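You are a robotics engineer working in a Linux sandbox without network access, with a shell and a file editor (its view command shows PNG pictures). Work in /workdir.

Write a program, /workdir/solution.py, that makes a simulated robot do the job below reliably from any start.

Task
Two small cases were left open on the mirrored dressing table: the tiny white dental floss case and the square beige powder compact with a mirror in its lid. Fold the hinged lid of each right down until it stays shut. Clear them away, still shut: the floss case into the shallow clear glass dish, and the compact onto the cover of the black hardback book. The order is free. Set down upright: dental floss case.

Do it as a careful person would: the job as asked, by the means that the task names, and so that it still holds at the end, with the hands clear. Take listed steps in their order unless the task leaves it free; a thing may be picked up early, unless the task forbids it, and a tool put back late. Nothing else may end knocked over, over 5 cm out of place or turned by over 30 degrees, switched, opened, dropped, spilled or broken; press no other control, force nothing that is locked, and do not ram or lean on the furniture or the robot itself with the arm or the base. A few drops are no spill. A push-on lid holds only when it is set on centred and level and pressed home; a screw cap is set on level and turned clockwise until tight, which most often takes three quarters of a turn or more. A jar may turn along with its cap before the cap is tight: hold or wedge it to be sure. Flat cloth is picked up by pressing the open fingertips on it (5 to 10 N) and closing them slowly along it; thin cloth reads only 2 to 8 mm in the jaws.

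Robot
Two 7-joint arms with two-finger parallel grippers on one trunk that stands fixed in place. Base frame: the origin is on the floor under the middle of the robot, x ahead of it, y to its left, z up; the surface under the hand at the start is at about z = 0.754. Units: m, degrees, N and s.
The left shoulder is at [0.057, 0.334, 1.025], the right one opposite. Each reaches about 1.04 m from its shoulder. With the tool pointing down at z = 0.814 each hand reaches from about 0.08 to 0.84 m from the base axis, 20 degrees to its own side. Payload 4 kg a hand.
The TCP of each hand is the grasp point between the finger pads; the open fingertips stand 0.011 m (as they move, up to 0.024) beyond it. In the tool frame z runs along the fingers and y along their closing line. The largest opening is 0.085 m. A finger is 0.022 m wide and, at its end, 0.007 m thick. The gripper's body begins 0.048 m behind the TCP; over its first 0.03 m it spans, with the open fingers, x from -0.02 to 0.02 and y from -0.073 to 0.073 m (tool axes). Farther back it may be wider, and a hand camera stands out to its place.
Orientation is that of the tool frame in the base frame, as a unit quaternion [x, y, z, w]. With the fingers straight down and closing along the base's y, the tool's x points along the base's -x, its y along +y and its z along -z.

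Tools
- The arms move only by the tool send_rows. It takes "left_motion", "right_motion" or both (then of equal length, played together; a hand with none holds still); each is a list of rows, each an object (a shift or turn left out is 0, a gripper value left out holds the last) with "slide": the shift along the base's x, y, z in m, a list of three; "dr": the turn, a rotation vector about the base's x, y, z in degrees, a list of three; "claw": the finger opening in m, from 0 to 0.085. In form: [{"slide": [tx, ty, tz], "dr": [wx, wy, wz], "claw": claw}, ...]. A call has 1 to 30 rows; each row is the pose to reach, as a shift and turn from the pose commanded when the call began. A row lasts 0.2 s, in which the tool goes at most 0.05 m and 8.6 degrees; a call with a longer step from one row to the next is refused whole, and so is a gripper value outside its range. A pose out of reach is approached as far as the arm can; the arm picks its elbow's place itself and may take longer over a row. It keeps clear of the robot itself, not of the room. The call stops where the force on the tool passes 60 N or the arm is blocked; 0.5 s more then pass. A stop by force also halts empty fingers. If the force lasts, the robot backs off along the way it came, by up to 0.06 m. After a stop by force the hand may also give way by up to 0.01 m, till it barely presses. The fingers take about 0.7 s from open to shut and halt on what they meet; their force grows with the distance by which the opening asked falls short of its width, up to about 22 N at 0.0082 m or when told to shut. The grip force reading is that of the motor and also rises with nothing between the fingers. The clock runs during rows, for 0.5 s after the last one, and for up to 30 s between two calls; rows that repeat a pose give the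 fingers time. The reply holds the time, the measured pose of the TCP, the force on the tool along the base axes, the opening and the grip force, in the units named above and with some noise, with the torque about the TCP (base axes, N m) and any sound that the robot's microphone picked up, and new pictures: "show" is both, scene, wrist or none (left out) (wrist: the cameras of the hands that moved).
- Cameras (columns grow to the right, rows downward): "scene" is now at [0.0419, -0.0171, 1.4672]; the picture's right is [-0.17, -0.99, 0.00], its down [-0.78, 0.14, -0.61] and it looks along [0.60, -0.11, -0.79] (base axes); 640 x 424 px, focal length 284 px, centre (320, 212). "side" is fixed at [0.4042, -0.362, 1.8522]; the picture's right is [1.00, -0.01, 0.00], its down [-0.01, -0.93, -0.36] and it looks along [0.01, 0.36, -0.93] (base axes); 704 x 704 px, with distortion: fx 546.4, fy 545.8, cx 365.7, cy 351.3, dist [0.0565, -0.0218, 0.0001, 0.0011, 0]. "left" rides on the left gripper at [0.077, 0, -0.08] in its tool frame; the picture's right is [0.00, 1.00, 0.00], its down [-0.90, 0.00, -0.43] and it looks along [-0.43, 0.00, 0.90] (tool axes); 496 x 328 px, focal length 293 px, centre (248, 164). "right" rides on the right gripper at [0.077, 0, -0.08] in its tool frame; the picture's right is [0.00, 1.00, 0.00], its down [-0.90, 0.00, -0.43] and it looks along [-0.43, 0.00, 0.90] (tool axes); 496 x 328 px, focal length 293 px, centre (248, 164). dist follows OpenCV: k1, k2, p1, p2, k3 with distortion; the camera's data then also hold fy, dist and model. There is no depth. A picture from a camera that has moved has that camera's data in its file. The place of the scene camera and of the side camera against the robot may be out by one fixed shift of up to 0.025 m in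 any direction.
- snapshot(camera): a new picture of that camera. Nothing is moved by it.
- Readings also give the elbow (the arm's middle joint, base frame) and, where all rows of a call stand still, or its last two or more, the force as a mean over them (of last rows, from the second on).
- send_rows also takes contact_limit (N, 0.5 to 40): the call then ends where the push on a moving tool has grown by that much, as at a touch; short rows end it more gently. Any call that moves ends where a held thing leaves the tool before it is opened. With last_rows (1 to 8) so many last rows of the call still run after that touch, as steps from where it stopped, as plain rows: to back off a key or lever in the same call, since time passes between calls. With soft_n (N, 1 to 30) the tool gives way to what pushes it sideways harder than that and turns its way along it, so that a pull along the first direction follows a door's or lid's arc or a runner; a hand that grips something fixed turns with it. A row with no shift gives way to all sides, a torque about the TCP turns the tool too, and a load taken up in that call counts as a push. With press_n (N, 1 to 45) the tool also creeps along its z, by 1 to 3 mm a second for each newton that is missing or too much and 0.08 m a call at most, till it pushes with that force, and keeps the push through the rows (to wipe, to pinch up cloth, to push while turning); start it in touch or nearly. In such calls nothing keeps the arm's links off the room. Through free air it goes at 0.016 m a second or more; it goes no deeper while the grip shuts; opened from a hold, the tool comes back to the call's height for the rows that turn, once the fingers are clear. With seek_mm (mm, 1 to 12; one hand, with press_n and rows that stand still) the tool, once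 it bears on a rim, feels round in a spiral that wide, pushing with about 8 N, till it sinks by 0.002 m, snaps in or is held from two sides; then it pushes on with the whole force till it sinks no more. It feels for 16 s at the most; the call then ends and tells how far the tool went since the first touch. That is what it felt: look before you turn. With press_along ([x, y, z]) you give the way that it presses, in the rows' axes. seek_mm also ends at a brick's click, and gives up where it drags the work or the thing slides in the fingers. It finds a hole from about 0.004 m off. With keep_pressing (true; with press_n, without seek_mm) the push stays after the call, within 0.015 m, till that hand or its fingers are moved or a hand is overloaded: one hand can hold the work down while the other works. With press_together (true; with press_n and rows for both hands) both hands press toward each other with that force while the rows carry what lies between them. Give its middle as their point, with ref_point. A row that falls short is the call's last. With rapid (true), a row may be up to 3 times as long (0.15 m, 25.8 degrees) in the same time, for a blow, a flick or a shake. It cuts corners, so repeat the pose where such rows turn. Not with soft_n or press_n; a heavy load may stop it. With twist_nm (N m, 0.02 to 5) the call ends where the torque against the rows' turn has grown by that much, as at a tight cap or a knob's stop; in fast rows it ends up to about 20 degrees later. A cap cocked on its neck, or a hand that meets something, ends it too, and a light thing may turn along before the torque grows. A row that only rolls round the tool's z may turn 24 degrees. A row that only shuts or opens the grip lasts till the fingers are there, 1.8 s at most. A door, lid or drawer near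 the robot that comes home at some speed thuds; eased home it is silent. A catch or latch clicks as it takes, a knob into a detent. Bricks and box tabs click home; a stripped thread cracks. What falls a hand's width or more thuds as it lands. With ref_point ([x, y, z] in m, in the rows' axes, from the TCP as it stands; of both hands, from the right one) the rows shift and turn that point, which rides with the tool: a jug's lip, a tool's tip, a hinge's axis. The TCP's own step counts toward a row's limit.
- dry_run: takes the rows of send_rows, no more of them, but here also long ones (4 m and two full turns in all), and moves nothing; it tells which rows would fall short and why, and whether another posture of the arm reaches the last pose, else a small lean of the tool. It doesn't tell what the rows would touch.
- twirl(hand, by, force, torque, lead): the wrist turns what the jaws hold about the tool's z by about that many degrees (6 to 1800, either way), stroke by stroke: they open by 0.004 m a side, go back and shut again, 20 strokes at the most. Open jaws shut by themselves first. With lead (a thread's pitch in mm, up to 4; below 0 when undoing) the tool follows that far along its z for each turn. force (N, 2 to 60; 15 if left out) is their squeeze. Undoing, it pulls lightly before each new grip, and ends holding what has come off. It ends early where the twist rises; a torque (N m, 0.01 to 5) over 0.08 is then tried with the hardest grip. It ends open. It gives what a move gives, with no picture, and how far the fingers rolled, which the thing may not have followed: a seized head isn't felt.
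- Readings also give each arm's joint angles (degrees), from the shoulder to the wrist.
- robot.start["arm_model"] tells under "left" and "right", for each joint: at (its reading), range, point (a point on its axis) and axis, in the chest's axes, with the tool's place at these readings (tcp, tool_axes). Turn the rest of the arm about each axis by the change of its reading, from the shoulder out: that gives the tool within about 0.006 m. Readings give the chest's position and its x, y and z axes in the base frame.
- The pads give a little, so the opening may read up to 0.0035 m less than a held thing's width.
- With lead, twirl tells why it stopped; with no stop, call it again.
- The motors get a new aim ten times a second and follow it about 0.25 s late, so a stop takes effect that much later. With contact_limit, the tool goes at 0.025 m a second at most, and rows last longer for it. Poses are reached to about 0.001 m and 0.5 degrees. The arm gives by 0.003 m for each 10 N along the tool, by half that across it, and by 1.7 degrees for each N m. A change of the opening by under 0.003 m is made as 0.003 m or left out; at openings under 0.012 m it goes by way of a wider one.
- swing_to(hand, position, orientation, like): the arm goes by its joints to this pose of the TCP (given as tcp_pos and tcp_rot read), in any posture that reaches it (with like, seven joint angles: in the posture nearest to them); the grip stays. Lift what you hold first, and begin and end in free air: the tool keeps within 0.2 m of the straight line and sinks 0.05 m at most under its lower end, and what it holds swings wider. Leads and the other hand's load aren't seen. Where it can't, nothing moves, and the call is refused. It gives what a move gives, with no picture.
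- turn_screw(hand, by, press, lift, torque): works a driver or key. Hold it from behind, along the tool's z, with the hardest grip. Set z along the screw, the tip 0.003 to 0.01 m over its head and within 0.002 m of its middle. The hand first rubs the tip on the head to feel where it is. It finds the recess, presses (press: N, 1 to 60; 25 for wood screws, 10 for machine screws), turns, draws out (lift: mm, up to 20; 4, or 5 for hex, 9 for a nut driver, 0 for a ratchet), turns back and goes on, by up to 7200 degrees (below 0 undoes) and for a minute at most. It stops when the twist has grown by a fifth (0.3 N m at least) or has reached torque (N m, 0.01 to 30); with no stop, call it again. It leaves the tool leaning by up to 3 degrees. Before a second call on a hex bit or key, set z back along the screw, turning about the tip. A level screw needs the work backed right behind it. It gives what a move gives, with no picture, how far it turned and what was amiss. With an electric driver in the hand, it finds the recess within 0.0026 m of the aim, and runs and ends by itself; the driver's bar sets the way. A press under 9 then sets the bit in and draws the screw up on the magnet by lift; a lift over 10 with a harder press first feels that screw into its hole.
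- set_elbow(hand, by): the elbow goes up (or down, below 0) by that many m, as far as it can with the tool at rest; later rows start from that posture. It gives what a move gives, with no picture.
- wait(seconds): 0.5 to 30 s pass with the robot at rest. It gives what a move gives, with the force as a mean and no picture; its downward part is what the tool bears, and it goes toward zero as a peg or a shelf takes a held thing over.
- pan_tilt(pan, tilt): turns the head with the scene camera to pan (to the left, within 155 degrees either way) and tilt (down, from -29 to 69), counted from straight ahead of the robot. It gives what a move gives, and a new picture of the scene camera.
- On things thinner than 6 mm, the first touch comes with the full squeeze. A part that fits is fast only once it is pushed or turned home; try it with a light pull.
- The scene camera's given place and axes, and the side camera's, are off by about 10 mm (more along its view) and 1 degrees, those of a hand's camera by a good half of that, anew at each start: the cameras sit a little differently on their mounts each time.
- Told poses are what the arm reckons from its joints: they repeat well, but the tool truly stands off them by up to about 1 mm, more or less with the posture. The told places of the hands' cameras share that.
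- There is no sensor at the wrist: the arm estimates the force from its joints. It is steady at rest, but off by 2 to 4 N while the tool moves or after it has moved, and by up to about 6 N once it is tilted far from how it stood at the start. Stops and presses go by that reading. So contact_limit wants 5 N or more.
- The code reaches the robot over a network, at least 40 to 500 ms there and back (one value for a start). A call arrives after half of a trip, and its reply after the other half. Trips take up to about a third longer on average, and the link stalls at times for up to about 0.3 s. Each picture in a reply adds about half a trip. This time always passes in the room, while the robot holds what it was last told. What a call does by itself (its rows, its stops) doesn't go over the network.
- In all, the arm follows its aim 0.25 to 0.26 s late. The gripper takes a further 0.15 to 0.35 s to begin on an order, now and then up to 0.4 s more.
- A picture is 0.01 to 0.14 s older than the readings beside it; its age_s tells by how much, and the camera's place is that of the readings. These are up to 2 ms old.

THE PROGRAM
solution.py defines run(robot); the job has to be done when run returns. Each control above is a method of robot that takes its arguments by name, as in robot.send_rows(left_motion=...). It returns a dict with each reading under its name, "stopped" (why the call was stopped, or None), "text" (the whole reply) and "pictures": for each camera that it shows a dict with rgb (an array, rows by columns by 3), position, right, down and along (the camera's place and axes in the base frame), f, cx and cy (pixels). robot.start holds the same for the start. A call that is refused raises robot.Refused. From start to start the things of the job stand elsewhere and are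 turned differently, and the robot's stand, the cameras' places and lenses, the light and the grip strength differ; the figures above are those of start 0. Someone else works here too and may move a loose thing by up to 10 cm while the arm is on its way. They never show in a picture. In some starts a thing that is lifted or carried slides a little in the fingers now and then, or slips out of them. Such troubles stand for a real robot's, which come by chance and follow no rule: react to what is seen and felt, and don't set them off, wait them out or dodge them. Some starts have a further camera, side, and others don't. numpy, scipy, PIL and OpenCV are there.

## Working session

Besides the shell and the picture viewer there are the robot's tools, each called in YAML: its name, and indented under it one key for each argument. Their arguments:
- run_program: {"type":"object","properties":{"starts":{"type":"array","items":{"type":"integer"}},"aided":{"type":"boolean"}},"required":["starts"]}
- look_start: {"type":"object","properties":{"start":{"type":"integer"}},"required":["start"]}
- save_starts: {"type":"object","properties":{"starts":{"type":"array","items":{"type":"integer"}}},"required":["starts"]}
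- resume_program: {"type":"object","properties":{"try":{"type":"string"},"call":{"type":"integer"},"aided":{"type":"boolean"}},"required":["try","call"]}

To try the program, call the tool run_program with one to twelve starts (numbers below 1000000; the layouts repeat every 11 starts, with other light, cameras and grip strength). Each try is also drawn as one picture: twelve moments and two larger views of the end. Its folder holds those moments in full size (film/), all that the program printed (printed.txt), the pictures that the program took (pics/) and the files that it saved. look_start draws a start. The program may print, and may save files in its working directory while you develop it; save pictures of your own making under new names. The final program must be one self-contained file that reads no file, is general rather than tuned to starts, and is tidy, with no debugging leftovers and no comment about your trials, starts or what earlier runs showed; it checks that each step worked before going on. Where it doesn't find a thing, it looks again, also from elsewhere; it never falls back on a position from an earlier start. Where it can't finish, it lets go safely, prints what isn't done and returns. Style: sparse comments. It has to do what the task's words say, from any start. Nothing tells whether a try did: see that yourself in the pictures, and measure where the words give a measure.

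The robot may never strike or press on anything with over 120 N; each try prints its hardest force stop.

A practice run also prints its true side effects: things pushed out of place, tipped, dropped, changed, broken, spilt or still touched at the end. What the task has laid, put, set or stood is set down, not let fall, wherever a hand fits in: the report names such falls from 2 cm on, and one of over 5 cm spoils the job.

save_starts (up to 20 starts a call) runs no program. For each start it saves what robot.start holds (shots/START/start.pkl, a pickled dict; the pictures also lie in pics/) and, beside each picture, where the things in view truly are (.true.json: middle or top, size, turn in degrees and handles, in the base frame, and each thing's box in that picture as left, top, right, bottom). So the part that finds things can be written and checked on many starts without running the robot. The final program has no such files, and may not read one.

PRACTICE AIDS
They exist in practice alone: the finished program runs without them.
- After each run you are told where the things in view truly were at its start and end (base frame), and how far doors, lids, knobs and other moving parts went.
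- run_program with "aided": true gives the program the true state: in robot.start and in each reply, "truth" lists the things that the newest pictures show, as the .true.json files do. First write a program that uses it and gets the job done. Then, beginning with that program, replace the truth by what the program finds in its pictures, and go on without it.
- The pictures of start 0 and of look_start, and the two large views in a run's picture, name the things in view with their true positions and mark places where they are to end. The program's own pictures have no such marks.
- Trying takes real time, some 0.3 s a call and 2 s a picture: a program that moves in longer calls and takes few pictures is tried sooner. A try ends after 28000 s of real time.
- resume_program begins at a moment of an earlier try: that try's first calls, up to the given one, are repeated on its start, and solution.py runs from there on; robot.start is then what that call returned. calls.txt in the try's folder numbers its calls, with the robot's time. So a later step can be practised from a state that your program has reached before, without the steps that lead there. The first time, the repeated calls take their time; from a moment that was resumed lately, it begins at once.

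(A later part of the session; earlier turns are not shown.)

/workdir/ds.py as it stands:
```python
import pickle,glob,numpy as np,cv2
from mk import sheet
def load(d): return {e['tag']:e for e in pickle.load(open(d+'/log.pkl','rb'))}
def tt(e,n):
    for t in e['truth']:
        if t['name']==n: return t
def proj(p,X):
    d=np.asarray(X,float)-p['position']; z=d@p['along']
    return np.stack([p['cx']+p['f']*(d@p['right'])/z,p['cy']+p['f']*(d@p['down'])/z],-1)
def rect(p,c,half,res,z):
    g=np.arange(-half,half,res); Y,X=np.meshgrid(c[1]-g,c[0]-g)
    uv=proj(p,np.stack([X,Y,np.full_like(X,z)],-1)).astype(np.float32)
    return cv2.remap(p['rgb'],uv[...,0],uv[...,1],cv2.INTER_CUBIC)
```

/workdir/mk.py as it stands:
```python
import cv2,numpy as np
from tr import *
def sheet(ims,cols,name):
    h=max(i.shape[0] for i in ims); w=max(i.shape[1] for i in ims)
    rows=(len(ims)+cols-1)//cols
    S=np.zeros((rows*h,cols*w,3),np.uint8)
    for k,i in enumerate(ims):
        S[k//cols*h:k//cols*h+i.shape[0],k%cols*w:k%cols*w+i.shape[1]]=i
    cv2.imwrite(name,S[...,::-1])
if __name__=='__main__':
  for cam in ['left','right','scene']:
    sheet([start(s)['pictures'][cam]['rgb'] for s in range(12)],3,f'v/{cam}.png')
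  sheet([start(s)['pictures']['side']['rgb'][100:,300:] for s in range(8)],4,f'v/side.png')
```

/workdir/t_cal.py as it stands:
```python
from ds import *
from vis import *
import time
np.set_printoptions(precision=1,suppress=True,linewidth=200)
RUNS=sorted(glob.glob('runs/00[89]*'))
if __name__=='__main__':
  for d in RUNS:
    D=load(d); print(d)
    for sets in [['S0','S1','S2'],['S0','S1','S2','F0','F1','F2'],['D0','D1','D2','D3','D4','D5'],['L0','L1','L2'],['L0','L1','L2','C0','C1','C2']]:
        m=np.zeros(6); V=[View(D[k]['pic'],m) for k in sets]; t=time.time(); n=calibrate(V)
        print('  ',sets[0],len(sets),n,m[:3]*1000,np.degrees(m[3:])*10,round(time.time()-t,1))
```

```bash
cd /workdir && cat -n main.py | sed -n 400,800p; cat dbg.py; cat lg.py
```

```text
   400	    if thing.kind is Book:
   401	        steps = np.linspace(-0.55, 0.55, 15)
   402	        return thing.point([(a * Book.size[0], b * Book.size[1], z) for a, b, z in product(steps, steps, (0, -0.03, -0.06))])
   403	    rings = [(0.044, 0.031)] if thing.kind is Dish else [(0.013 if z > -0.025 else 0.023, z) for z in np.arange(0, -0.15, -0.008)]
   404	    return np.vstack([thing.point(spin(np.arange(0, 360, 15)).apply([radius, 0, z])) for radius, z in rings])
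   405	
   406	
   407	# The arm
   408	
   409	class Hand:
   410	    def __init__(self, robot, side, home, posture, yaws, surveys, area):
   411	        self.robot, self.side, self.home, self.posture = robot, side, home, posture
   412	        self.yaws, self.surveys, self.area = yaws, surveys, area
   413	        self.mount, self.views, self.around, self.load = np.zeros(6), [], {}, None
   414	        self.note(robot.start, True)
   415	
   416	    def note(self, reply, adopt):
   417	        self.reply, self.opening = reply, reply[self.side + "_grip_width"]
   418	        self.true_at, self.true_turn = np.array(reply[self.side + "_tcp_pos"]), Rot.from_quat(reply[self.side + "_tcp_rot"])
   419	        if adopt:
   420	            self.at, self.turn = self.true_at, self.true_turn
   421	
   422	    def play(self, poses, claw=None, **options):
   423	        """Runs through the poses; tells whether the last one was reached."""
   424	        for first in range(0, len(poses), 30):
   425	            rows = [{"slide": (at - self.at).tolist(), "dr": (turn * self.turn.inv()).as_rotvec(degrees=True).tolist(),
   426	                     **({} if claw is None else {"claw": claw})} for at, turn in poses[first:first + 30]]
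   427	            reply = self.robot.send_rows(**{self.side + "_motion": rows}, **options)
   428	            self.at, self.turn = poses[first:first + 30][-1]
   429	            self.note(reply, False)
   430	            astray = np.linalg.norm(self.at - self.true_at) > 0.006 or (self.turn * self.true_turn.inv()).magnitude() > np.radians(2.5)
   431	            if reply["stopped"] or astray:
   432	                self.note(reply, True)
   433	            if self.load is not None and self.opening < self.load[1, 1] - self.load[0, 1] - 0.008:
   434	                self.load = None
   435	                raise Setback("it slipped out of the fingers")
   436	            if reply["stopped"] or astray:
   437	                return False
   438	        return True
   439	
   440	    def line(self, start, goal, step=0.04):
   441	        """Poses between two poses, turning the way that the wrist can go."""
   442	        middle = aim(np.mean(self.yaws))
   443	        a, b = ((turn * middle.inv()).as_rotvec(degrees=True) for turn in (start[1], goal[1]))
   444	        count = int(max(1, np.ceil(np.linalg.norm(goal[0] - start[0]) / step), np.ceil(np.linalg.norm(b - a) / 8)))
   445	        return [(start[0] + (goal[0] - start[0]) * t, Rot.from_rotvec(a + (b - a) * t, degrees=True) * middle)
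   446	                for t in np.linspace(0, 1, count + 1)[1:]]
   447	
   448	    def move(self, *goals, step=0.04, rest=0, **options):
   449	        poses = [(self.at, self.turn)]
   450	        for goal in goals:
   451	            poses += self.line(poses[-1], goal, step)
   452	        return self.play(poses[1:] + poses[-1:] * rest, **options)
   453	
   454	    def must_move(self, *goals, **options):
   455	        if not self.move(*goals, **options):
   456	            raise Setback("the arm did not get there")
   457	
   458	    def travel(self, at, turn, height, **options):
   459	        """Goes up to at least that height, across and down again."""
   460	        height = max(height, min(at[2], self.at[2]))
   461	        start, end = (np.array([*p[:2], max(p[2], height)]) for p in (self.at, at))
   462	        goals = [(start, self.turn)] * bool(start[2] > self.at[2]) + [(end, turn)] + [(at, turn)] * bool(end[2] > at[2])
   463	        self.must_move(*goals, **options)
   464	
   465	    def feel(self, at, limit, step=0.003):
   466	        """Goes towards the place until it touches something; tells whether it did."""
   467	        for _ in range(3):
   468	            before = self.true_at
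   469	            if self.move((at, self.turn), step=step, contact_limit=limit):
   470	                return False
   471	            if abs(self.reply[self.side + "_wrist_force"][2]) > limit / 2 or np.linalg.norm(self.true_at - before) < 0.002:
   472	                break
   473	        return True
   474	
   475	    def set_claw(self, opening):
   476	        self.play([(self.at, self.turn)] * 2, claw=opening)
   477	
   478	    def view(self):
   479	        """The picture of the last move if it took one, else a new one."""
   480	        if self.side not in self.reply.get("pictures", {}):
   481	            self.play([(self.at, self.turn)], show="wrist")
   482	        boxes = list(hand_boxes(self.opening)[:4]) + ([] if self.load is None else [self.load])
   483	        screens = [self.true_at + self.true_turn.apply(list(product(*box.T))) for box in boxes]
   484	        return View(self.reply["pictures"][self.side], self.mount, screens)
   485	
   486	    def look(self, sights):
   487	        """Pictures from sights (target, distance, yaw, pitch); the first dozen also calibrate the camera."""
   488	        views = []
   489	        for target, distance, yaw, pitch in sights:
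   490	            turn = aim(yaw, pitch)
   491	            at = np.array(target) - turn.apply(CAMERA_WAY * distance + CAMERA_AT)
   492	            at[2] = max(at[2], self.cruise())
   493	            try:
   494	                self.travel(at, turn, self.cruise(), rest=1, show="wrist", claw=WIDE if self.load is None else None)
   495	            except Setback:
   496	                if self.reply["stopped"]:
   497	                    raise
   498	            views.append(self.view())
   499	        if len(self.views) < 9:
   500	            self.views += views
   501	            calibrate(self.views)
   502	        return views
   503	
   504	    def cruise(self):
   505	        return self.home[2] - 0.15 + (0.065 if self.side == "left" else 0)
   506	
   507	    def facing(self, heading, period):
   508	        """The yaws within the wrist's range that line up with the heading."""
   509	        return np.arange(self.yaws[0] + (heading - self.yaws[0]) % period, self.yaws[1], period)
   510	
   511	    def clearance(self, poses, opening):
   512	        points = np.vstack([[[0, 0, 0]]] + [bulk(thing) for thing in self.around.values()])
   513	        boxes = np.array(list(hand_boxes(opening)) + ([] if self.load is None else [self.load]))
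   514	        gaps = []
   515	        for at, turn in poses:
   516	            local = turn.inv().apply(points - at)[:, None]
   517	            out = np.maximum(boxes[:, 0] - local, local - boxes[:, 1])
   518	            gaps.append((np.linalg.norm(np.maximum(out, 0), axis=2) + np.minimum(out.max(2), 0)).min())
   519	        return min(gaps)
   520	
   521	    def choose(self, plans, opening):
   522	        """Of plans (drawback, poses), the one that best keeps off the things around, also on the way down."""
   523	        def merit(plan):
   524	            drawback, poses = plan
   525	            way_down = [(poses[0][0] + UP * rise, poses[0][1]) for rise in (0.03, 0.06, 0.09)]
   526	            return min(self.clearance(poses + way_down, opening), 0.015) - drawback
   527	
   528	        best = max(plans, key=merit)
   529	        if merit(best) + best[0] < 0:
   530	            raise Setback("there is no room for the hand")
   531	        return best[1]
   532	
   533	    def rise(self):
   534	        """Lets go of nothing heavy: opens a little if it grips, and goes straight up."""
   535	        self.move((np.array([*self.at[:2], max(self.at[2], self.cruise())]), self.turn))
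   536	
   537	    def go_home(self):
   538	        self.move((np.array([*self.at[:2], max(self.at[2], self.home[2])]), self.turn))
   539	        self.move((np.array([min(self.at[0], 0.45), *self.at[1:]]), self.turn))
   540	        turn = aim(np.sign(self.home[1]) * 30)
   541	        try:
   542	            self.note(self.robot.swing_to(hand=self.side, position=self.home, orientation=turn.as_quat().tolist(), like=self.posture), True)
   543	        except self.robot.Refused:
   544	            self.move((np.array(self.home), turn))
   545	
   546	
   547	# The job
   548	
   549	def close_look(hand, kind, at):
   550	    side = np.sign(hand.home[1])
   551	    angles = [(side * 5, -5), (side * 45, -10), (side * 80, 0)] if kind is Book else [(0, 6), (side * 45, 20), (side * 92, 6)]
   552	    if (hand.turn * aim(*angles[0]).inv()).magnitude() > (hand.turn * aim(*angles[-1]).inv()).magnitude():
   553	        angles.reverse()
   554	    return hand.look([(at + UP * 0.02, kind.distance, yaw, pitch) for yaw, pitch in angles])
   555	
   556	
   557	def near(at, reach):
   558	    return [(at[0] - reach, at[0] + reach), (at[1] - reach, at[1] + reach)]
   559	
   560	
   561	def locate(hand, kind, last):
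   562	    """Looks closely where the thing last was; if it is gone, searches the table from other places."""
   563	    for shift in (None, (0, 0), (0.04, 0.08), (-0.04, -0.08)):
   564	        if shift:
   565	            views = hand.look([(np.add(target, [*shift, 0]), *rest) for target, *rest in hand.surveys])
   566	            last = find(views, kind, hand.area)
   567	        for _ in range(2):
   568	            if last:
   569	                before, last = last, find(close_look(hand, kind, last.at), kind, near(last.at, 0.2 if kind is Book else 0.13), last)
   570	                if last and np.linalg.norm(last.at - before.at) < 0.05:
   571	                    return last
   572	    return None
   573	
   574	
   575	def still_there(hand, thing):
   576	    now = fit([hand.view()], thing.kind, thing.state, thing.pose, thing.kind.spread * [1, 1, 0, 1])
   577	    reach = thing.kind.spread
   578	    return (now.score > 0.8 * thing.kind.least and np.linalg.norm(now.at - thing.at) < 0.7 * reach[0]
   579	            and abs(now.pose[3] - thing.pose[3]) <= 0.6 * reach[3])
   580	
   581	
   582	def come_down(hand, case, at, turn, opening, gap):
   583	    """Brings the fingers down beside the case, and makes sure that it has not been moved meanwhile."""
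   584	    hand.travel(at + UP * gap, turn, hand.cruise(), claw=opening)
   585	    if hand.feel(at, 7, step=0.005) and hand.true_at[2] > at[2] + 0.005:
   586	        raise Setback("something is in the way")
   587	    if not still_there(hand, case):
   588	        raise Setback("it is no longer where it was")
   589	
   590	
   591	def fold_floss(hand, case):
   592	    """Holds the lid by its ends and swings it about the hinge, by up to half of the way."""
   593	    sweep = case.state + 6 if case.state < 65 else case.state / 2 + 2
   594	    offset = np.array([-0.003 if case.state >= 65 else 0.003, 0, 0.008 + tip_length(0.034)])
   595	    plans = []
   596	    for yaw in hand.facing(case.pose[3], 180):
   597	        poses = []
   598	        for share in np.linspace(0, 1, int(sweep / 3) + 2):
   599	            lean = tilt(sweep * (share - 0.5))
   600	            at = case.point(Floss.hinge + lean.apply(offset) + [0.0015 * share, 0, -0.0005 * (share > 0)])
   601	            poses.append((at, spin(case.pose[3]) * lean * aim(yaw - case.pose[3])))
   602	        plans.append((abs(yaw + 60) * 1e-5, poses))
   603	    poses = hand.choose(plans, 0.048)
   604	    come_down(hand, case, *poses[0], 0.048, 0.025)
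   605	    hand.set_claw(0.0)
   606	    gripped = abs(hand.opening - 0.034) < 0.004
   607	    if gripped:
   608	        hand.play(poses[1:])
   609	    hand.set_claw(0.048)
   610	    if not gripped:
   611	        raise Setback("the lid was not gripped")
   612	
   613	
   614	def fold_compact(hand, case):
   615	    """Draws the shut fingertips from behind the lid along its arc, and eases it home."""
   616	    plans = []
   617	    for across, yaw in product((0, 0.014, -0.014, 0.027, -0.027), hand.facing(case.pose[3], 90)):
   618	        half = 0.011 if abs(wrap(yaw - case.pose[3], 180)) < 45 else 0.0075
   619	        poses = [(case.point(Compact.hinge + tilt(-angle).apply([0.059, across, 0.008]) + [-half, 0, tip_length(0)]), aim(yaw))
   620	                 for angle in np.arange(case.state + 6, 7, -4)]
   621	        plans.append((abs(across) * 0.1 + abs(yaw - 30) * 2e-5, poses))
   622	    poses = hand.choose(plans, 0)
   623	    come_down(hand, case, *poses[0], 0.0, 0.025)
   624	    if not hand.play(poses[1:]):
   625	        raise Setback("the lid did not give way")
   626	    hand.feel(np.array([*hand.at[:2], case.at[2] + Compact.height + tip_length(0) - 0.006]), 6, step=0.001)
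   627	
   628	
   629	Grip = namedtuple("Grip", "span opening headings lean tips size")
   630	GRIPS = {Floss: Grip(0.015, 0.034, (90, 180), 0, 0.011, 0.034), Compact: Grip(0.068, WIDE, (0, 90), -15, 0.0055, 0.068)}
   631	
   632	
   633	def holding(kind, at, yaw):
   634	    """The tool's pose when it holds a case that stands at that place."""
   635	    grip = GRIPS[kind]
   636	    turn = aim(yaw, grip.lean)
   637	    return at + UP * grip.tips - turn.apply([0, 0, tip_length(grip.span)]), turn
   638	
   639	
   640	def press_shut(hand, case, yaw):
   641	    """Presses the lid home with the shut fingertips; gives the case with its height as felt."""
   642	    top = case.at + UP * (case.kind.height + tip_length(0))
   643	    come_down(hand, case, top + UP * 0.012, aim(yaw), 0.0, 0.0)
   644	    touched = hand.feel(top - UP * 0.008, 10, step=0.002)
   645	    error = hand.true_at[2] - top[2]
   646	    hand.move((hand.at + UP * 0.025, hand.turn))
   647	    if not touched or abs(error) > 0.005:
   648	        raise Setback("the lid is not down")
   649	    return case._replace(pose=case.pose + [0, 0, error, 0])
   650	
   651	
   652	def pick_up(hand, case):
   653	    grip = GRIPS[case.kind]
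   654	    plans = [(abs(abs(yaw) - 30) * 2e-5, [holding(case.kind, case.at, yaw)]) for yaw in hand.facing(case.pose[3] + grip.headings[0], grip.headings[1])]
   655	    at, turn = hand.choose(plans, grip.opening)[0]
   656	    way = turn.apply([-1, 0, 0])
   657	    case = press_shut(hand, case, np.degrees(np.arctan2(way[1], way[0])))
   658	    at, turn = holding(case.kind, case.at, np.degrees(np.arctan2(way[1], way[0])))
   659	    hand.must_move((at + UP * (case.kind.height + 0.01), turn), claw=grip.opening, rest=3)
   660	    come_down(hand, case, at, turn, grip.opening, case.kind.height + 0.01)
   661	    hand.set_claw(0.0)
   662	    if abs(hand.opening - grip.span) > 0.004:
   663	        hand.set_claw(grip.opening)
   664	        raise Setback("it was not gripped")
   665	    corners = case.at + spin(np.degrees(np.arctan2(way[1], way[0]))).apply(
   666	        list(product((-grip.size / 2, grip.size / 2), (-grip.span / 2, grip.span / 2), (0, case.kind.height))))
   667	    local = turn.inv().apply(corners - at)
   668	    hand.load = np.array([local.min(0), local.max(0)])
   669	    return at, turn
   670	
   671	
   672	def carry(hand, at, turn):
   673	    """Carries the load there, just high enough to pass the things around."""
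   674	    for height in np.arange(at[2], at[2] + 0.2, 0.01):
   675	        start, end = (np.array([*p[:2], max(height, p[2])]) for p in (hand.at, at))
   676	        if hand.clearance(hand.line((start, hand.turn), (end, turn), 0.01), hand.opening) > 0.02:
   677	            break
   678	    hand.travel(at, turn, height, step=0.025, rest=1)
   679	
   680	
   681	def set_down(hand, kind, at):
   682	    """Lowers the load till it stands, and only then lets go."""
   683	    if not hand.feel(at - UP * 0.02, 6):
   684	        raise Setback("nothing is under it")
   685	    hand.load = None
   686	    hand.set_claw(GRIPS[kind].opening)
   687	
   688	
   689	def seat(goal):
   690	    return goal.at + UP * 0.007 if goal.kind is Dish else goal.at - [0.008, 0, 0]
   691	
   692	
   693	def has_arrived(case, goal):
   694	    offset = spin(-goal.pose[3]).apply(case.at - goal.at)
   695	    if goal.kind is Dish:
   696	        return np.hypot(*offset[:2]) < 0.015 and abs(offset[2] - 0.007) < 0.012
   697	    return (np.abs(offset[:2]) < np.array(Book.size) / 2 - 0.036).all() and abs(offset[2]) < 0.012
   698	
   699	
   700	def deliver(hand, case, goal):
   701	    origin = pick_up(hand, case)
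   702	    try:
   703	        for _ in range(3):
   704	            at, turn = holding(case.kind, seat(goal), -40 if goal.kind is Dish else 10)
   705	            carry(hand, at + UP * 0.05, turn)
   706	            if still_there(hand, goal):
   707	                return set_down(hand, case.kind, at)
   708	            goal = locate(hand, goal.kind, goal)
   709	            if not goal:
   710	                break
   711	            hand.around[goal.kind] = goal
   712	        raise Setback("its place was not found again")
   713	    except Setback:
   714	        if hand.load is not None:
   715	            carry(hand, origin[0] + UP * 0.03, origin[1])
   716	            set_down(hand, case.kind, origin[0])
   717	        raise
   718	
   719	
   720	def clear_away(hand, kind, goal_kind, fold, others):
   721	    """Looks, takes the next step and looks again, till the case stands shut in its place. Tells what is amiss."""
   722	    views = hand.look(hand.surveys)
   723	    case, goal = find(views, kind, hand.area), find(views, goal_kind, hand.area)
   724	    hand.around = {other: thing for other in others if (thing := find(views, other, hand.area))}
   725	    goal = locate(hand, goal_kind, goal)
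   726	    if goal:
   727	        hand.around[goal_kind] = goal
   728	    trouble = "it was not shut and put in its place"
   729	    for _ in range(12):
   730	        try:
   731	            case = locate(hand, kind, case)
   732	            if not case:
   733	                return "it was not found"
   734	            if case.state > 10:
   735	                fold(hand, case)
   736	                continue
   737	            if goal_kind not in hand.around:
   738	                return f"the {goal_kind.name} was not found"
   739	            if has_arrived(case, hand.around[goal_kind]) and case.state == 0:
   740	                return None
   741	            deliver(hand, case, hand.around[goal_kind])
   742	            case = case._replace(pose=np.array([*seat(hand.around[goal_kind]), 0]))
   743	        except Setback as setback:
   744	            trouble = str(setback)
   745	            hand.rise()
   746	    return trouble
   747	
   748	
   749	def run(robot):
   750	    right = Hand(robot, "right", [0.42, -0.22, 1.08], [-25, 20, -62, 88, 17, 85, 112], (-190, 30),
   751	                 [([0.54, -0.10, 0.77], 0.36, 0, 0), ([0.54, -0.20, 0.77], 0.36, -40, 12), ([0.54, -0.18, 0.77], 0.36, -95, 0),
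   752	                  ([0.55, -0.44, 0.81], 0.34, -90, 0), ([0.55, -0.44, 0.81], 0.34, -45, 12), ([0.55, -0.44, 0.81], 0.34, 0, 6)],
   753	                 [(0.38, 0.8), (-0.68, 0.2)])
   754	    left = Hand(robot, "left", [0.42, 0.32, 1.08], [-30, 18, -50, 88, 15, 83, 130], (-8, 190),
   755	                [([0.54, 0.35, 0.81], 0.36, 0, 0), ([0.58, 0.35, 0.81], 0.36, 45, 10), ([0.56, 0.35, 0.81], 0.36, 95, 0),
   756	                 ([0.74, 0.38, 0.88], 0.33, 50, -10), ([0.74, 0.38, 0.88], 0.33, 10, -10)],
   757	                [(0.36, 0.95), (0.05, 0.7)])
   758	    for hand in (left, right):
   759	        hand.go_home()
   760	    for hand, kind, goal_kind, fold, others in ((right, Floss, Dish, fold_floss, ()), (left, Compact, Book, fold_compact, (BottleCap,))):
   761	        try:
   762	            trouble = clear_away(hand, kind, goal_kind, fold, others)
   763	        except (Setback, robot.Refused) as error:
   764	            trouble = str(error)
   765	        print(f"Not done with the {kind.name}: {trouble}." if trouble else f"The {kind.name} is shut and in its place.")
   766	        hand.go_home()


# ---- development only ----
import pickle as _pk, time as _tm, traceback as _tb
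_LOG=[]; _K={}; _F=[None]; _T=[0]
def _p(*a): print(f'{_T[0]:6.1f}',*a,file=_F[0],flush=True)
def _r(x,n=4): return np.round(np.array(x,float),n).tolist()
_NAMES={'floss case':('dental floss case','floss case lid',-90),'powder compact':('powder compact','powder compact lid',0),'glass dish':('crystal dish',None,0),'black book':('black hardback book',None,0),'bottle':('bottle cap',None,0)}
def _tr(kind):
    n,l,off=_NAMES[kind.name]; t=_K.get(n)
    return '' if not t else f"| true {t['centre']} h={wrap(t['yaw']+off):.0f} tilt={t['tilt']} z={t['foot_top_z']} lid={_K.get(l,{}).get('now')}"
def _d(t): return None if not t else f"state={t.state} {_r(t.pose[:3])} h={wrap(t.pose[3]):.1f} sc={t.score:.2f} ev={t.evidence*1000:.0f}"
class _Rb:
    def __init__(s,r): s.r=r; s.start=r.start; s.Refused=r.Refused; s.n=0
    def __getattr__(s,k):
        def f(**kw):
            try: r=getattr(s.r,k)(**kw)
            except s.r.Refused as e: _p('REFUSED',k,e); raise
            s.n+=1; _T[0]=r.get('time_s',_T[0])
            for t in r.get('truth') or []: _K[t['name']]=t
            side='left' if 'left_motion' in kw or kw.get('hand')=='left' or kw.get('camera')=='left' else 'right'
            if k!='dry_run':
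                _p(f'  #{s.n}',k[:5],side[0],len(kw.get(side+'_motion',[])),'at',r[side+'_tcp_pos'],'F',r[side+'_wrist_force'],'w',r[side+'_grip_width'],'j',[round(v) for v in r[side+'_joint angles']][3:],*([ 'STOP:',r['stopped']] if r['stopped'] else []),*(['HEARD:',r['heard']] if r.get('heard') else []))
            return r
        return f
_view=Hand.view
def _v(s):
    v=_view(s); v.idx=len(_LOG)
    _LOG.append(dict(hand=s.side,pic=s.reply['pictures'][s.side],screens=v.screens,mount=s.mount,truth=dict(_K),t=_T[0],pos=s.true_at,rot=s.true_turn.as_quat(),w=s.opening)); return v
Hand.view=_v
_find=find
def find(views,kind,area,last=None):
    t=_find(views,kind,area,last); _p('FIND',kind.name,[v.idx for v in views],_d(t),_tr(kind)); return t
_fit=fit; _LF=[None]
def fit(*a,**k):
    _LF[0]=_fit(*a,**k); return _LF[0]
_st=still_there
def still_there(hand,thing,*a):
    ok=_st(hand,thing,*a); _p('CHECK',thing.kind.name,len(_LOG)-1,ok,_d(_LF[0]),'shift',_r((_LF[0].pose-thing.pose)*[1e3,1e3,1e3,1],1),_tr(thing.kind)); return ok
def _wrapf(name):
    f=globals()[name]
    def g(*a,**k):
        _p('>>',name)
        try: return f(*a,**k)
        except Setback as e: _p('!!',name,e); raise
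    globals()[name]=g
for _n in ('fold_floss','fold_compact','press_shut','pick_up','carry','set_down','stand_up'):
    if _n in globals(): _wrapf(_n)
_run=run
def run(robot):
    _F[0]=open('log.txt','w')
    try: _run(_Rb(robot))
    except Exception: _tb.print_exc(file=_F[0]); raise
    finally:
        _pk.dump(_LOG,open('log.pkl','wb')); _F[0].close()
import pickle,numpy as np,cv2,sys,glob
from main import *
from mk import sheet
def L(d): return pickle.load(open(glob.glob(f'runs/{d}')[0]+'/log.pkl','rb'))
def V(e): return View(e['pic'],e['mount'],e['screens'])
def crop(v,at,half=48,sc=5,thing=None,label=''):
    uv=v.project(np.array(at)); o=np.clip(np.round(uv).astype(int)-half,-190,600)
    pad=cv2.copyMakeBorder(v.rgb,200,500,200,500,0)
    im=cv2.resize(pad[o[1]+200:o[1]+200+2*half,o[0]+200:o[0]+200+2*half],None,fx=sc,fy=sc,interpolation=cv2.INTER_CUBIC)
    if thing:
        S=thing.kind.shape(thing.state); T=spin(thing.pose[3]); seen=S.seen_from(T.inv().apply(v.pose()[0]-thing.at))
        for q in v.project(thing.point(S.points[seen])):
            cv2.circle(im,tuple(np.round(((q-o+.5)*sc-.5)*8).astype(int)),8,(255,0,0),-1,cv2.LINE_AA,3)
    cv2.putText(im,label,(2,14),0,.5,(255,255,0),1)
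    return im
if __name__=='__main__':
    d=sys.argv[1]; E=L(d); ims=[]
    for i in [int(a) for a in sys.argv[2].split(',')]:
        if len(sys.argv)>3: ims.append(crop(V(E[i]),np.array(E[i]['truth'][sys.argv[3]]['centre'])+UP*.005,int(sys.argv[4]),240/int(sys.argv[4]),label=str(i)))
        else:
            im=E[i]['pic']['rgb'].copy(); cv2.putText(im,str(i),(2,14),0,.5,(255,255,0),1); ims.append(im)
    sheet(ims,min(4,len(ims)),'v/a.png')
```

```bash
cd /workdir && ls runs | tail -8; grep -v '  #' runs/011_start0/log.txt | cut -c1-200 | head -70
```

```text
009_start19
009_start21
009_start23
009_start9
010_start0
010_start9
011_start0
011_start9
  26.6 FIND floss case [0, 1, 2, 3, 4, 5] state=100 [0.4908, -0.155, 0.7566] h=19.0 sc=0.43 ev=58 | true [0.491, -0.154, 0.767] h=19 tilt=0 z=[0.754, 0.781] lid=100.7
  26.6 FIND glass dish [0, 1, 2, 3, 4, 5] state=0 [0.569, -0.4286, 0.8041] h=0.0 sc=0.22 ev=25 | true [0.57, -0.428, 0.816] h=104 tilt=0 z=[0.8, 0.831] lid=None
  41.5 FIND glass dish [6, 7, 8] state=0 [0.57, -0.4286, 0.8012] h=0.0 sc=0.29 ev=84 | true [0.57, -0.428, 0.816] h=104 tilt=0 z=[0.8, 0.831] lid=None
  52.6 FIND floss case [9, 10, 11] state=100 [0.4905, -0.1548, 0.7547] h=19.0 sc=0.51 ev=109 | true [0.491, -0.154, 0.767] h=19 tilt=0 z=[0.754, 0.781] lid=100.7
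  52.6 >> fold_floss
  60.2 CHECK floss case 12 True state=100 [0.4906, -0.1547, 0.7547] h=19.2 sc=0.53 ev=72 shift [0.1, 0.1, 0.0, 0.2] | true [0.491, -0.154, 0.767] h=19 tilt=0 z=[0.754, 0.781] lid=100.7
  77.2 FIND floss case [13, 14, 15] state=50 [0.4924, -0.1549, 0.7551] h=19.4 sc=0.48 ev=85 | true [0.492, -0.155, 0.767] h=19 tilt=0 z=[0.754, 0.781] lid=48.5
  77.2 >> fold_floss
  87.4 CHECK floss case 16 True state=50 [0.4906, -0.1558, 0.7551] h=19.3 sc=0.73 ev=136 shift [-1.8, -1.0, 0.0, -0.1] | true [0.492, -0.155, 0.767] h=19 tilt=0 z=[0.754, 0.781] lid=48.5
 105.5 FIND floss case [17, 18, 19] state=10 [0.4915, -0.1558, 0.7541] h=19.7 sc=0.48 ev=77 | true [0.49, -0.156, 0.767] h=20 tilt=0 z=[0.754, 0.781] lid=-0.0
 105.5 >> pick_up
 105.5 >> press_shut
 111.3 CHECK floss case 20 True state=10 [0.4898, -0.157, 0.7541] h=14.9 sc=0.41 ev=37 shift [-1.7, -1.2, 0.0, -4.8] | true [0.49, -0.156, 0.767] h=20 tilt=0 z=[0.754, 0.781] lid=-0.0
 126.5 CHECK floss case 21 True state=10 [0.4912, -0.1556, 0.7535] h=19.7 sc=0.36 ev=46 shift [-0.4, 0.2, 0.0, 0.1] | true [0.49, -0.156, 0.767] h=20 tilt=0 z=[0.754, 0.781] lid=-0.0
 128.8 >> carry
 134.7 CHECK glass dish 22 True state=0 [0.5696, -0.4282, 0.8012] h=0.0 sc=0.21 ev=26 shift [-0.3, 0.4, 0.0, 0.0] | true [0.57, -0.428, 0.816] h=104 tilt=0 z=[0.8, 0.831] lid=None
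 134.7 >> set_down
 152.6 FIND floss case [23, 24, 25] state=0 [0.5681, -0.4302, 0.8053] h=50.7 sc=0.55 ev=59 | true [0.568, -0.429, 0.818] h=50 tilt=0 z=[0.805, 0.832] lid=-0.0
 172.7 FIND powder compact [26, 27, 28, 29, 30] state=100 [0.4568, 0.3541, 0.7999] h=155.5 sc=0.53 ev=178 | true [0.456, 0.354, 0.805] h=155 tilt=0 z=[0.8, 0.811] lid=100.0
 172.7 FIND black book [26, 27, 28, 29, 30] state=0 [0.7371, 0.34, 0.8867] h=-0.3 sc=0.46 ev=219 | true [0.736, 0.339, 0.878] h=-180 tilt=0 z=[0.872, 0.885] lid=None
 172.7 FIND bottle [26, 27, 28, 29, 30] state=0 [0.5863, 0.2811, 0.9474] h=0.0 sc=0.51 ev=20 | true [0.585, 0.28, 0.932] h=-150 tilt=0 z=[0.917, 0.947] lid=None
 182.3 FIND black book [31, 32, 33] state=0 [0.7338, 0.3384, 0.8902] h=0.1 sc=0.42 ev=249 | true [0.736, 0.339, 0.878] h=-180 tilt=0 z=[0.872, 0.885] lid=None
 192.9 FIND powder compact [34, 35, 36] state=100 [0.4569, 0.3538, 0.7997] h=155.8 sc=0.52 ev=336 | true [0.456, 0.354, 0.805] h=155 tilt=0 z=[0.8, 0.811] lid=100.0
 192.9 >> fold_compact
 202.4 CHECK powder compact 37 True state=100 [0.4567, 0.3539, 0.7997] h=155.5 sc=0.55 ev=332 shift [-0.2, 0.1, 0.0, -0.3] | true [0.456, 0.354, 0.805] h=155 tilt=0 z=[0.8, 0.811] lid=100.0
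 223.2 FIND powder compact [38, 39, 40] state=0 [0.4564, 0.3545, 0.8004] h=156.0 sc=0.54 ev=126 | true [0.456, 0.354, 0.805] h=156 tilt=0 z=[0.8, 0.811] lid=-0.0
 223.2 >> pick_up
 223.2 >> press_shut
 230.0 CHECK powder compact 41 True state=0 [0.4563, 0.3544, 0.8004] h=156.0 sc=0.59 ev=105 shift [-0.1, -0.1, 0.0, 0.0] | true [0.456, 0.354, 0.805] h=156 tilt=0 z=[0.8, 0.811] lid=-0.0
 245.1 CHECK powder compact 42 True state=0 [0.4563, 0.355, 0.8] h=156.1 sc=0.65 ev=144 shift [-0.1, 0.5, 0.0, 0.2] | true [0.456, 0.354, 0.805] h=156 tilt=0 z=[0.8, 0.811] lid=-0.0
 249.5 !! pick_up it was not gripped
 259.2 FIND powder compact [43, 44, 45] state=0 [0.4584, 0.3536, 0.7999] h=156.0 sc=0.59 ev=132 | true [0.458, 0.353, 0.805] h=156 tilt=0 z=[0.8, 0.811] lid=0.0
 259.2 >> pick_up
 259.2 >> press_shut
 266.3 CHECK powder compact 46 True state=0 [0.4583, 0.3542, 0.7999] h=155.7 sc=0.61 ev=109 shift [-0.1, 0.5, 0.0, -0.2] | true [0.458, 0.353, 0.805] h=156 tilt=0 z=[0.8, 0.811] lid=0.0
 281.1 CHECK powder compact 47 True state=0 [0.4585, 0.3544, 0.8001] h=156.0 sc=0.63 ev=138 shift [0.1, 0.7, 0.0, 0.0] | true [0.458, 0.353, 0.805] h=156 tilt=0 z=[0.8, 0.811] lid=-0.0
 285.6 !! pick_up it was not gripped
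 295.4 FIND powder compact [48, 49, 50] state=0 [0.4608, 0.3527, 0.7997] h=156.3 sc=0.56 ev=123 | true [0.46, 0.352, 0.805] h=156 tilt=0 z=[0.8, 0.811] lid=-0.0
 295.4 >> pick_up
 295.4 >> press_shut
 302.3 CHECK powder compact 51 True state=0 [0.4616, 0.3543, 0.7997] h=155.6 sc=0.62 ev=112 shift [0.7, 1.6, 0.0, -0.7] | true [0.46, 0.352, 0.805] h=156 tilt=0 z=[0.8, 0.811] lid=-0.0
 317.3 CHECK powder compact 52 True state=0 [0.4614, 0.3537, 0.8] h=155.6 sc=0.65 ev=142 shift [0.6, 1.0, 0.0, -0.7] | true [0.46, 0.352, 0.805] h=156 tilt=0 z=[0.8, 0.811] lid=-0.0
 321.6 !! pick_up it was not gripped
 333.0 FIND powder compact [53, 54, 55] state=10 [0.4628, 0.3519, 0.7925] h=-24.2 sc=0.49 ev=170 | true [0.462, 0.352, 0.805] h=156 tilt=0 z=[0.8, 0.811] lid=0.0
 333.0 >> pick_up
 333.0 >> press_shut
 339.8 CHECK powder compact 56 True state=10 [0.4636, 0.3542, 0.7925] h=-27.5 sc=0.53 ev=133 shift [0.8, 2.3, 0.0, -3.4] | true [0.462, 0.352, 0.805] h=156 tilt=0 z=[0.8, 0.811] lid=0.0
 345.3 !! press_shut the lid is not down
 345.3 !! pick_up the lid is not down
 354.7 FIND powder compact [57, 58, 59] state=10 [0.4631, 0.3517, 0.7916] h=-24.3 sc=0.44 ev=145 | true [0.462, 0.352, 0.805] h=156 tilt=0 z=[0.8, 0.811] lid=-0.0
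 354.7 >> pick_up
 354.7 >> press_shut
 361.7 CHECK powder compact 60 True state=10 [0.4626, 0.3509, 0.7916] h=-24.5 sc=0.57 ev=152 shift [-0.6, -0.8, 0.0, -0.3] | true [0.462, 0.352, 0.805] h=156 tilt=0 z=[0.8, 0.811] lid=-0.0
 367.2 !! press_shut the lid is not down
 367.2 !! pick_up the lid is not down
 376.5 FIND powder compact [61, 62, 63] state=10 [0.4629, 0.352, 0.793] h=-23.9 sc=0.47 ev=158 | true [0.463, 0.352, 0.805] h=156 tilt=0 z=[0.8, 0.811] lid=-0.0
 376.5 >> pick_up
 376.5 >> press_shut
 383.4 CHECK powder compact 64 True state=10 [0.4618, 0.3506, 0.793] h=-23.9 sc=0.54 ev=141 shift [-1.1, -1.4, 0.0, -0.0] | true [0.463, 0.352, 0.805] h=156 tilt=0 z=[0.8, 0.811] lid=-0.0
 389.1 !! press_shut the lid is not down
 389.1 !! pick_up the lid is not down
 398.4 FIND powder compact [65, 66, 67] state=10 [0.4631, 0.3518, 0.7931] h=-24.0 sc=0.46 ev=150 | true [0.463, 0.352, 0.805] h=156 tilt=0 z=[0.8, 0.811] lid=-0.0
 398.4 >> pick_up
 398.4 >> press_shut
 405.5 CHECK powder compact 68 True state=10 [0.4632, 0.3538, 0.7931] h=-23.8 sc=0.54 ev=138 shift [0.1, 2.0, 0.0, 0.1] | true [0.463, 0.352, 0.805] h=156 tilt=0 z=[0.8, 0.811] lid=-0.0
 411.2 !! press_shut the lid is not down
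 411.2 !! pick_up the lid is not down
 420.5 FIND powder compact [69, 70, 71] state=10 [0.4643, 0.3518, 0.7925] h=-23.8 sc=0.46 ev=151 | true [0.464, 0.352, 0.805] h=156 tilt=0 z=[0.8, 0.811] lid=-0.0
 420.5 >> pick_up
 420.5 >> press_shut
```

```bash
cd /workdir && cat t_find.py; sed -n 1,120p runs/011_start0/log.txt | grep '  #' | cut -c1-170 | head -70
```

```text
from ds import *
import main as M, time
from main import *
from t_cal import RUNS
np.set_printoptions(precision=2,suppress=True,linewidth=220)
C=pickle.load(open('cal.pkl','rb'))
def mkv(e,m,w=.085,load=None):
    R=Rot.from_quat(e['rot']); 
    return View(e['pic'],m,[np.array(e['pos'])+R.apply(list(product(*b.T))) for b in hand_boxes(w)[:4]])
def er(th,t,z,off=0,sym=360):
    if not th: return None
    p=th.pose; return f"{th.state} {th.score:.2f} {np.round([*(1000*(p[:2]-t['centre'][:2])),1000*(p[2]-z),wrap(p[3]-t['yaw']-off,sym)],1)}"
if __name__=='__main__':
  for d in RUNS:
    D=load(d); print(d); t0=time.time()
    m=np.zeros(6); V=[mkv(D[k],m) for k in ['S0','S1','S2','D0','D1','D2']]; calibrate(V); A=[(0.38, 0.8), (-0.68, 0.2)]
    f=find(V,Floss,A); t1=time.time(); di=find(V,Dish,A); t2=time.time()
    print('  floss',er(f,tt(D['F0'],'dental floss case'),.754,-90),'dish',er(di,tt(D['D4'],'crystal dish'),.8,0,1e-3),round(t1-t0,1),round(t2-t1,1))
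    m=np.zeros(6); V=[mkv(D[k],m) for k in ['L0','L1','L2','B0','B1']]; calibrate(V); A=[(0.36, 0.95), (0.05, 0.7)]; t1=time.time()
    print('  comp',er(find(V,Compact,A),tt(D['C1'],'powder compact'),.8),'book',er(find(V,Book,A),tt(D['B1'],'black hardback book'),.885,0,180),'cap',er(find(V,BottleCap,A),tt(D['L1'],'bottle cap'),.947,0,1e-3),round(time.time()-t1,1))
   1.5   #1 send_ l 1 at [0.4596, 0.2905, 1.08] F [0.0, 0.6, -0.6] w 0.0851 j [85, 25, 87, 150]
   2.7   #2 send_ l 1 at [0.4498, 0.2906, 1.0797] F [0.0, 0.6, 0.2] w 0.0851 j [86, 24, 86, 150]
   5.0   #3 swing l 0 at [0.4194, 0.3204, 1.08] F [0.3, -0.8, 0.7] w 0.0851 j [92, 9, 81, 139]
   6.2   #4 send_ r 1 at [0.4446, -0.1169, 1.0799] F [0.5, 1.2, 0.3] w 0.0851 j [78, 11, 84, 141]
   7.4   #5 send_ r 1 at [0.4446, -0.1169, 1.08] F [0.2, 2.1, 0.4] w 0.0851 j [78, 11, 84, 141]
  10.3   #6 swing r 0 at [0.4202, -0.2201, 1.0803] F [0.8, 1.6, 0.0] w 0.0851 j [89, 16, 83, 117]
  12.5   #7 send_ r 5 at [0.4622, -0.0997, 1.0132] F [-0.8, -1.5, 0.4] w 0.0851 j [82, 31, 80, 124]
  15.1   #8 send_ r 7 at [0.5201, -0.1839, 1.0247] F [-3.7, -1.4, 0.9] w 0.0851 j [70, 19, 88, 107]
  18.1   #9 send_ r 9 at [0.5462, -0.1027, 1.0136] F [-1.3, -0.3, 0.0] w 0.0851 j [66, 19, 82, 46]
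  21.1   #10 send_ r 8 at [0.5501, -0.3707, 1.0361] F [-0.4, -1.4, 1.6] w 0.0851 j [74, 17, 81, 81]
  23.9   #11 send_ r 7 at [0.5346, -0.4253, 1.0452] F [-0.4, -0.1, -0.6] w 0.0851 j [62, 18, 96, 132]
  26.6   #12 send_ r 7 at [0.5041, -0.4401, 1.0416] F [0.8, -0.5, -0.3] w 0.0851 j [74, 29, 92, 169]
  35.9   #13 send_ r 3 at [0.55, -0.4284, 0.9803] F [-0.9, -2.0, 0.5] w 0.0851 j [72, 33, 87, 166]
  38.6   #14 send_ r 7 at [0.5828, -0.4428, 0.9802] F [-1.0, -0.8, 0.5] w 0.0851 j [47, 20, 103, 135]
  41.5   #15 send_ r 8 at [0.569, -0.4098, 0.9802] F [-0.1, -0.9, -1.0] w 0.0851 j [75, 15, 75, 85]
  47.1   #16 send_ r 9 at [0.4909, -0.1432, 0.9297] F [-2.2, -1.5, 0.6] w 0.0851 j [94, 15, 58, 52]
  49.9   #17 send_ r 8 at [0.5061, -0.1702, 0.9291] F [-2.2, -1.2, 1.3] w 0.0851 j [80, 16, 75, 104]
  52.6   #18 send_ r 7 at [0.4787, -0.1552, 0.9292] F [-0.6, -0.6, 0.1] w 0.0851 j [88, 34, 75, 128]
  56.8   #19 send_ r 8 at [0.4674, -0.1628, 0.8265] F [-0.1, -0.4, -0.2] w 0.0484 j [131, 104, 26, 75]
  59.0   #20 send_ r 6 at [0.4679, -0.1623, 0.8023] F [-0.9, -1.1, 1.6] w 0.0484 j [132, 113, 31, 68]
  60.2   #21 send_ r 1 at [0.4678, -0.1621, 0.8024] F [-1.0, -1.1, 1.8] w 0.0484 j [132, 113, 31, 68]
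  62.4   #22 send_ r 2 at [0.4678, -0.1621, 0.8025] F [-1.2, -0.8, 2.4] w 0.0341 j [132, 113, 31, 68]
  67.1   #23 send_ r 18 at [0.4953, -0.1532, 0.8051] F [-2.3, -1.1, 2.2] w 0.0341 j [68, 37, 90, 150]
  68.9   #24 send_ r 2 at [0.4953, -0.1533, 0.8041] F [-0.6, -0.1, 2.0] w 0.0484 j [68, 37, 89, 150]
  71.7   #25 send_ r 9 at [0.4783, -0.1547, 0.9299] F [-0.2, -1.7, 1.9] w 0.0851 j [88, 30, 73, 131]
  74.3   #26 send_ r 7 at [0.506, -0.1706, 0.9296] F [-2.2, -1.4, -0.1] w 0.0851 j [80, 13, 74, 107]
  77.2   #27 send_ r 8 at [0.4908, -0.1432, 0.9297] F [-2.6, -1.0, -0.1] w 0.0851 j [94, 12, 57, 55]
  83.8   #28 send_ r 18 at [0.4736, -0.1613, 0.8296] F [0.2, -0.5, 0.4] w 0.0484 j [132, 114, 21, 66]
  86.2   #29 send_ r 6 at [0.474, -0.1611, 0.8047] F [0.7, -0.8, 0.1] w 0.0484 j [132, 122, 27, 59]
  87.4   #30 send_ r 1 at [0.4739, -0.1611, 0.8047] F [0.7, -0.8, 0.0] w 0.0484 j [132, 122, 27, 59]
  90.1   #31 send_ r 2 at [0.4739, -0.1611, 0.8047] F [0.6, -0.8, 0.1] w 0.0341 j [132, 122, 27, 59]
  95.2   #32 send_ r 19 at [0.5029, -0.1513, 0.8029] F [-0.7, -2.7, 5.7] w 0.0341 j [64, 32, 91, 156] HEARD: thud
  97.1   #33 send_ r 2 at [0.5024, -0.1508, 0.8015] F [-0.4, -1.5, 1.4] w 0.0484 j [64, 32, 91, 156]
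 100.0   #34 send_ r 9 at [0.4799, -0.1549, 0.9299] F [-0.8, 0.5, 0.5] w 0.0851 j [88, 26, 71, 135]
 102.7   #35 send_ r 7 at [0.5081, -0.1701, 0.9291] F [-1.9, -1.7, 0.2] w 0.0851 j [80, 8, 74, 111]
 105.5   #36 send_ r 8 at [0.4926, -0.143, 0.9297] F [0.0, -1.7, -1.3] w 0.0851 j [94, 8, 57, 59]
 108.9   #37 send_ r 6 at [0.4913, -0.1559, 0.8237] F [1.2, -1.4, 1.6] w 0.0 j [100, 21, 46, 69]
 110.1   #38 send_ r 1 at [0.4911, -0.1562, 0.8237] F [-1.2, -0.5, 1.8] w 0.0 j [100, 21, 45, 69]
 111.3   #39 send_ r 1 at [0.491, -0.1562, 0.8236] F [-1.2, -0.5, 1.8] w 0.0 j [100, 21, 45, 69]
 115.0   #40 send_ r 11 at [0.4919, -0.1553, 0.8116] F [-1.5, -0.6, 2.4] w 0.0 j [100, 22, 44, 69] STOP: stopped in row 11 (right hand): the force on the tool changed by 
 117.0   #41 send_ r 4 at [0.4922, -0.1553, 0.8116] F [-0.2, -1.7, 1.0] w 0.0 j [100, 22, 43, 68] STOP: stopped in row 4 (right hand): the force on the tool changed by as
 118.2   #42 send_ r 1 at [0.4907, -0.1554, 0.8362] F [-0.6, -2.3, -0.4] w 0.0 j [99, 20, 47, 70]
 120.0   #43 send_ r 4 at [0.4904, -0.1565, 0.8327] F [-0.2, -1.7, -0.5] w 0.0341 j [99, 20, 47, 70]
 122.5   #44 send_ r 7 at [0.4901, -0.1564, 0.8325] F [0.3, -3.1, 0.0] w 0.0341 j [99, 21, 47, 70]
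 125.3   #45 send_ r 9 at [0.4906, -0.1561, 0.788] F [0.2, -1.3, 2.1] w 0.0341 j [101, 23, 41, 68]
 126.5   #46 send_ r 1 at [0.4907, -0.1562, 0.7885] F [0.2, -1.3, 2.0] w 0.0341 j [101, 23, 41, 68]
 128.8   #47 send_ r 2 at [0.4907, -0.1562, 0.7884] F [0.3, -1.3, 2.0] w 0.0147 j [101, 23, 41, 68]
 133.5   #48 send_ r 18 at [0.5683, -0.4293, 0.8926] F [-0.6, 0.0, 0.6] w 0.0147 j [83, 25, 63, 131]
 134.7   #49 send_ r 1 at [0.5685, -0.4293, 0.8927] F [-0.6, -0.1, 0.7] w 0.0147 j [83, 25, 63, 131]
 140.2   #50 send_ r 24 at [0.5689, -0.4294, 0.839] F [-0.9, 0.0, 0.4] w 0.0147 j [87, 28, 56, 129] STOP: stopped in row 21 (right hand): the force on the tool changed by
 141.8   #51 send_ r 6 at [0.569, -0.4293, 0.839] F [-0.5, 0.3, 0.4] w 0.0147 j [87, 28, 56, 129] STOP: stopped in row 3 (right hand): the force on the tool changed by as
 143.8   #52 send_ r 2 at [0.5691, -0.4294, 0.839] F [-0.9, -1.6, -0.4] w 0.0343 j [87, 28, 56, 129]
 146.8   #53 send_ r 10 at [0.5581, -0.4282, 0.9664] F [-0.6, -0.6, 0.7] w 0.0851 j [72, 28, 83, 170]
 149.6   #54 send_ r 7 at [0.5858, -0.4437, 0.9654] F [-0.2, -2.2, 0.3] w 0.0851 j [48, 15, 100, 139]
 152.6   #55 send_ r 8 at [0.5702, -0.4165, 0.9663] F [-0.9, -0.2, -0.7] w 0.0851 j [77, 9, 71, 92]
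 155.3   #56 send_ r 3 at [0.5696, -0.4163, 1.0803] F [0.8, -1.5, 2.1] w 0.0851 j [60, 8, 90, 92]
 157.3   #57 send_ r 4 at [0.4493, -0.4162, 1.0799] F [0.5, -1.3, 1.3] w 0.0851 j [85, 1, 82, 99]
 159.9   #58 swing r 0 at [0.42, -0.2197, 1.0796] F [1.4, -1.5, -0.9] w 0.0851 j [89, 16, 83, 116]
 161.9   #59 send_ l 5 at [0.4627, 0.3495, 1.0538] F [-0.8, -0.3, 0.5] w 0.0851 j [88, 17, 80, 166]
 164.6   #60 send_ l 7 at [0.5568, 0.3254, 1.0635] F [0.6, -0.5, -0.1] w 0.0851 j [60, 14, 96, 124]
 167.4   #61 send_ l 8 at [0.5678, 0.2717, 1.0541] F [-0.6, 0.2, -0.2] w 0.0851 j [67, 13, 85, 69]
 170.1   #62 send_ l 7 at [0.6747, 0.3014, 1.0827] F [-0.1, 0.3, 0.0] w 0.0851 j [41, 29, 95, 116]
 172.7   #63 send_ l 7 at [0.6405, 0.3615, 1.0819] F [0.7, 0.5, -0.4] w 0.0851 j [59, 27, 84, 157]
 177.5   #64 send_ l 3 at [0.665, 0.3333, 1.0999] F [-0.4, 0.8, 0.0] w 0.0851 j [38, 29, 99, 164]
 180.2   #65 send_ l 7 at [0.6743, 0.2758, 1.093] F [0.3, 1.3, -0.6] w 0.0851 j [38, 29, 97, 119]
 182.3   #66 send_ l 6 at [0.6996, 0.2794, 1.0985] F [0.2, -0.3, -0.4] w 0.0851 j [6, 29, 115, 112]
 187.4   #67 send_ l 8 at [0.4573, 0.3261, 1.0053] F [0.2, 0.1, 0.7] w 0.0851 j [97, 4, 68, 84]
 190.2   #68 send_ l 8 at [0.4681, 0.3664, 1.0062] F [-0.2, -0.2, 1.2] w 0.0851 j [79, 8, 89, 131]
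 192.9   #69 send_ l 7 at [0.428, 0.3544, 1.0056] F [0.4, 0.9, 0.0] w 0.0851 j [96, 20, 77, 163]
 198.9   #70 send_ l 12 at [0.5277, 0.3522, 0.914] F [0.0, 0.2, 0.8] w 0.0 j [92, 21, 60, 99]
```

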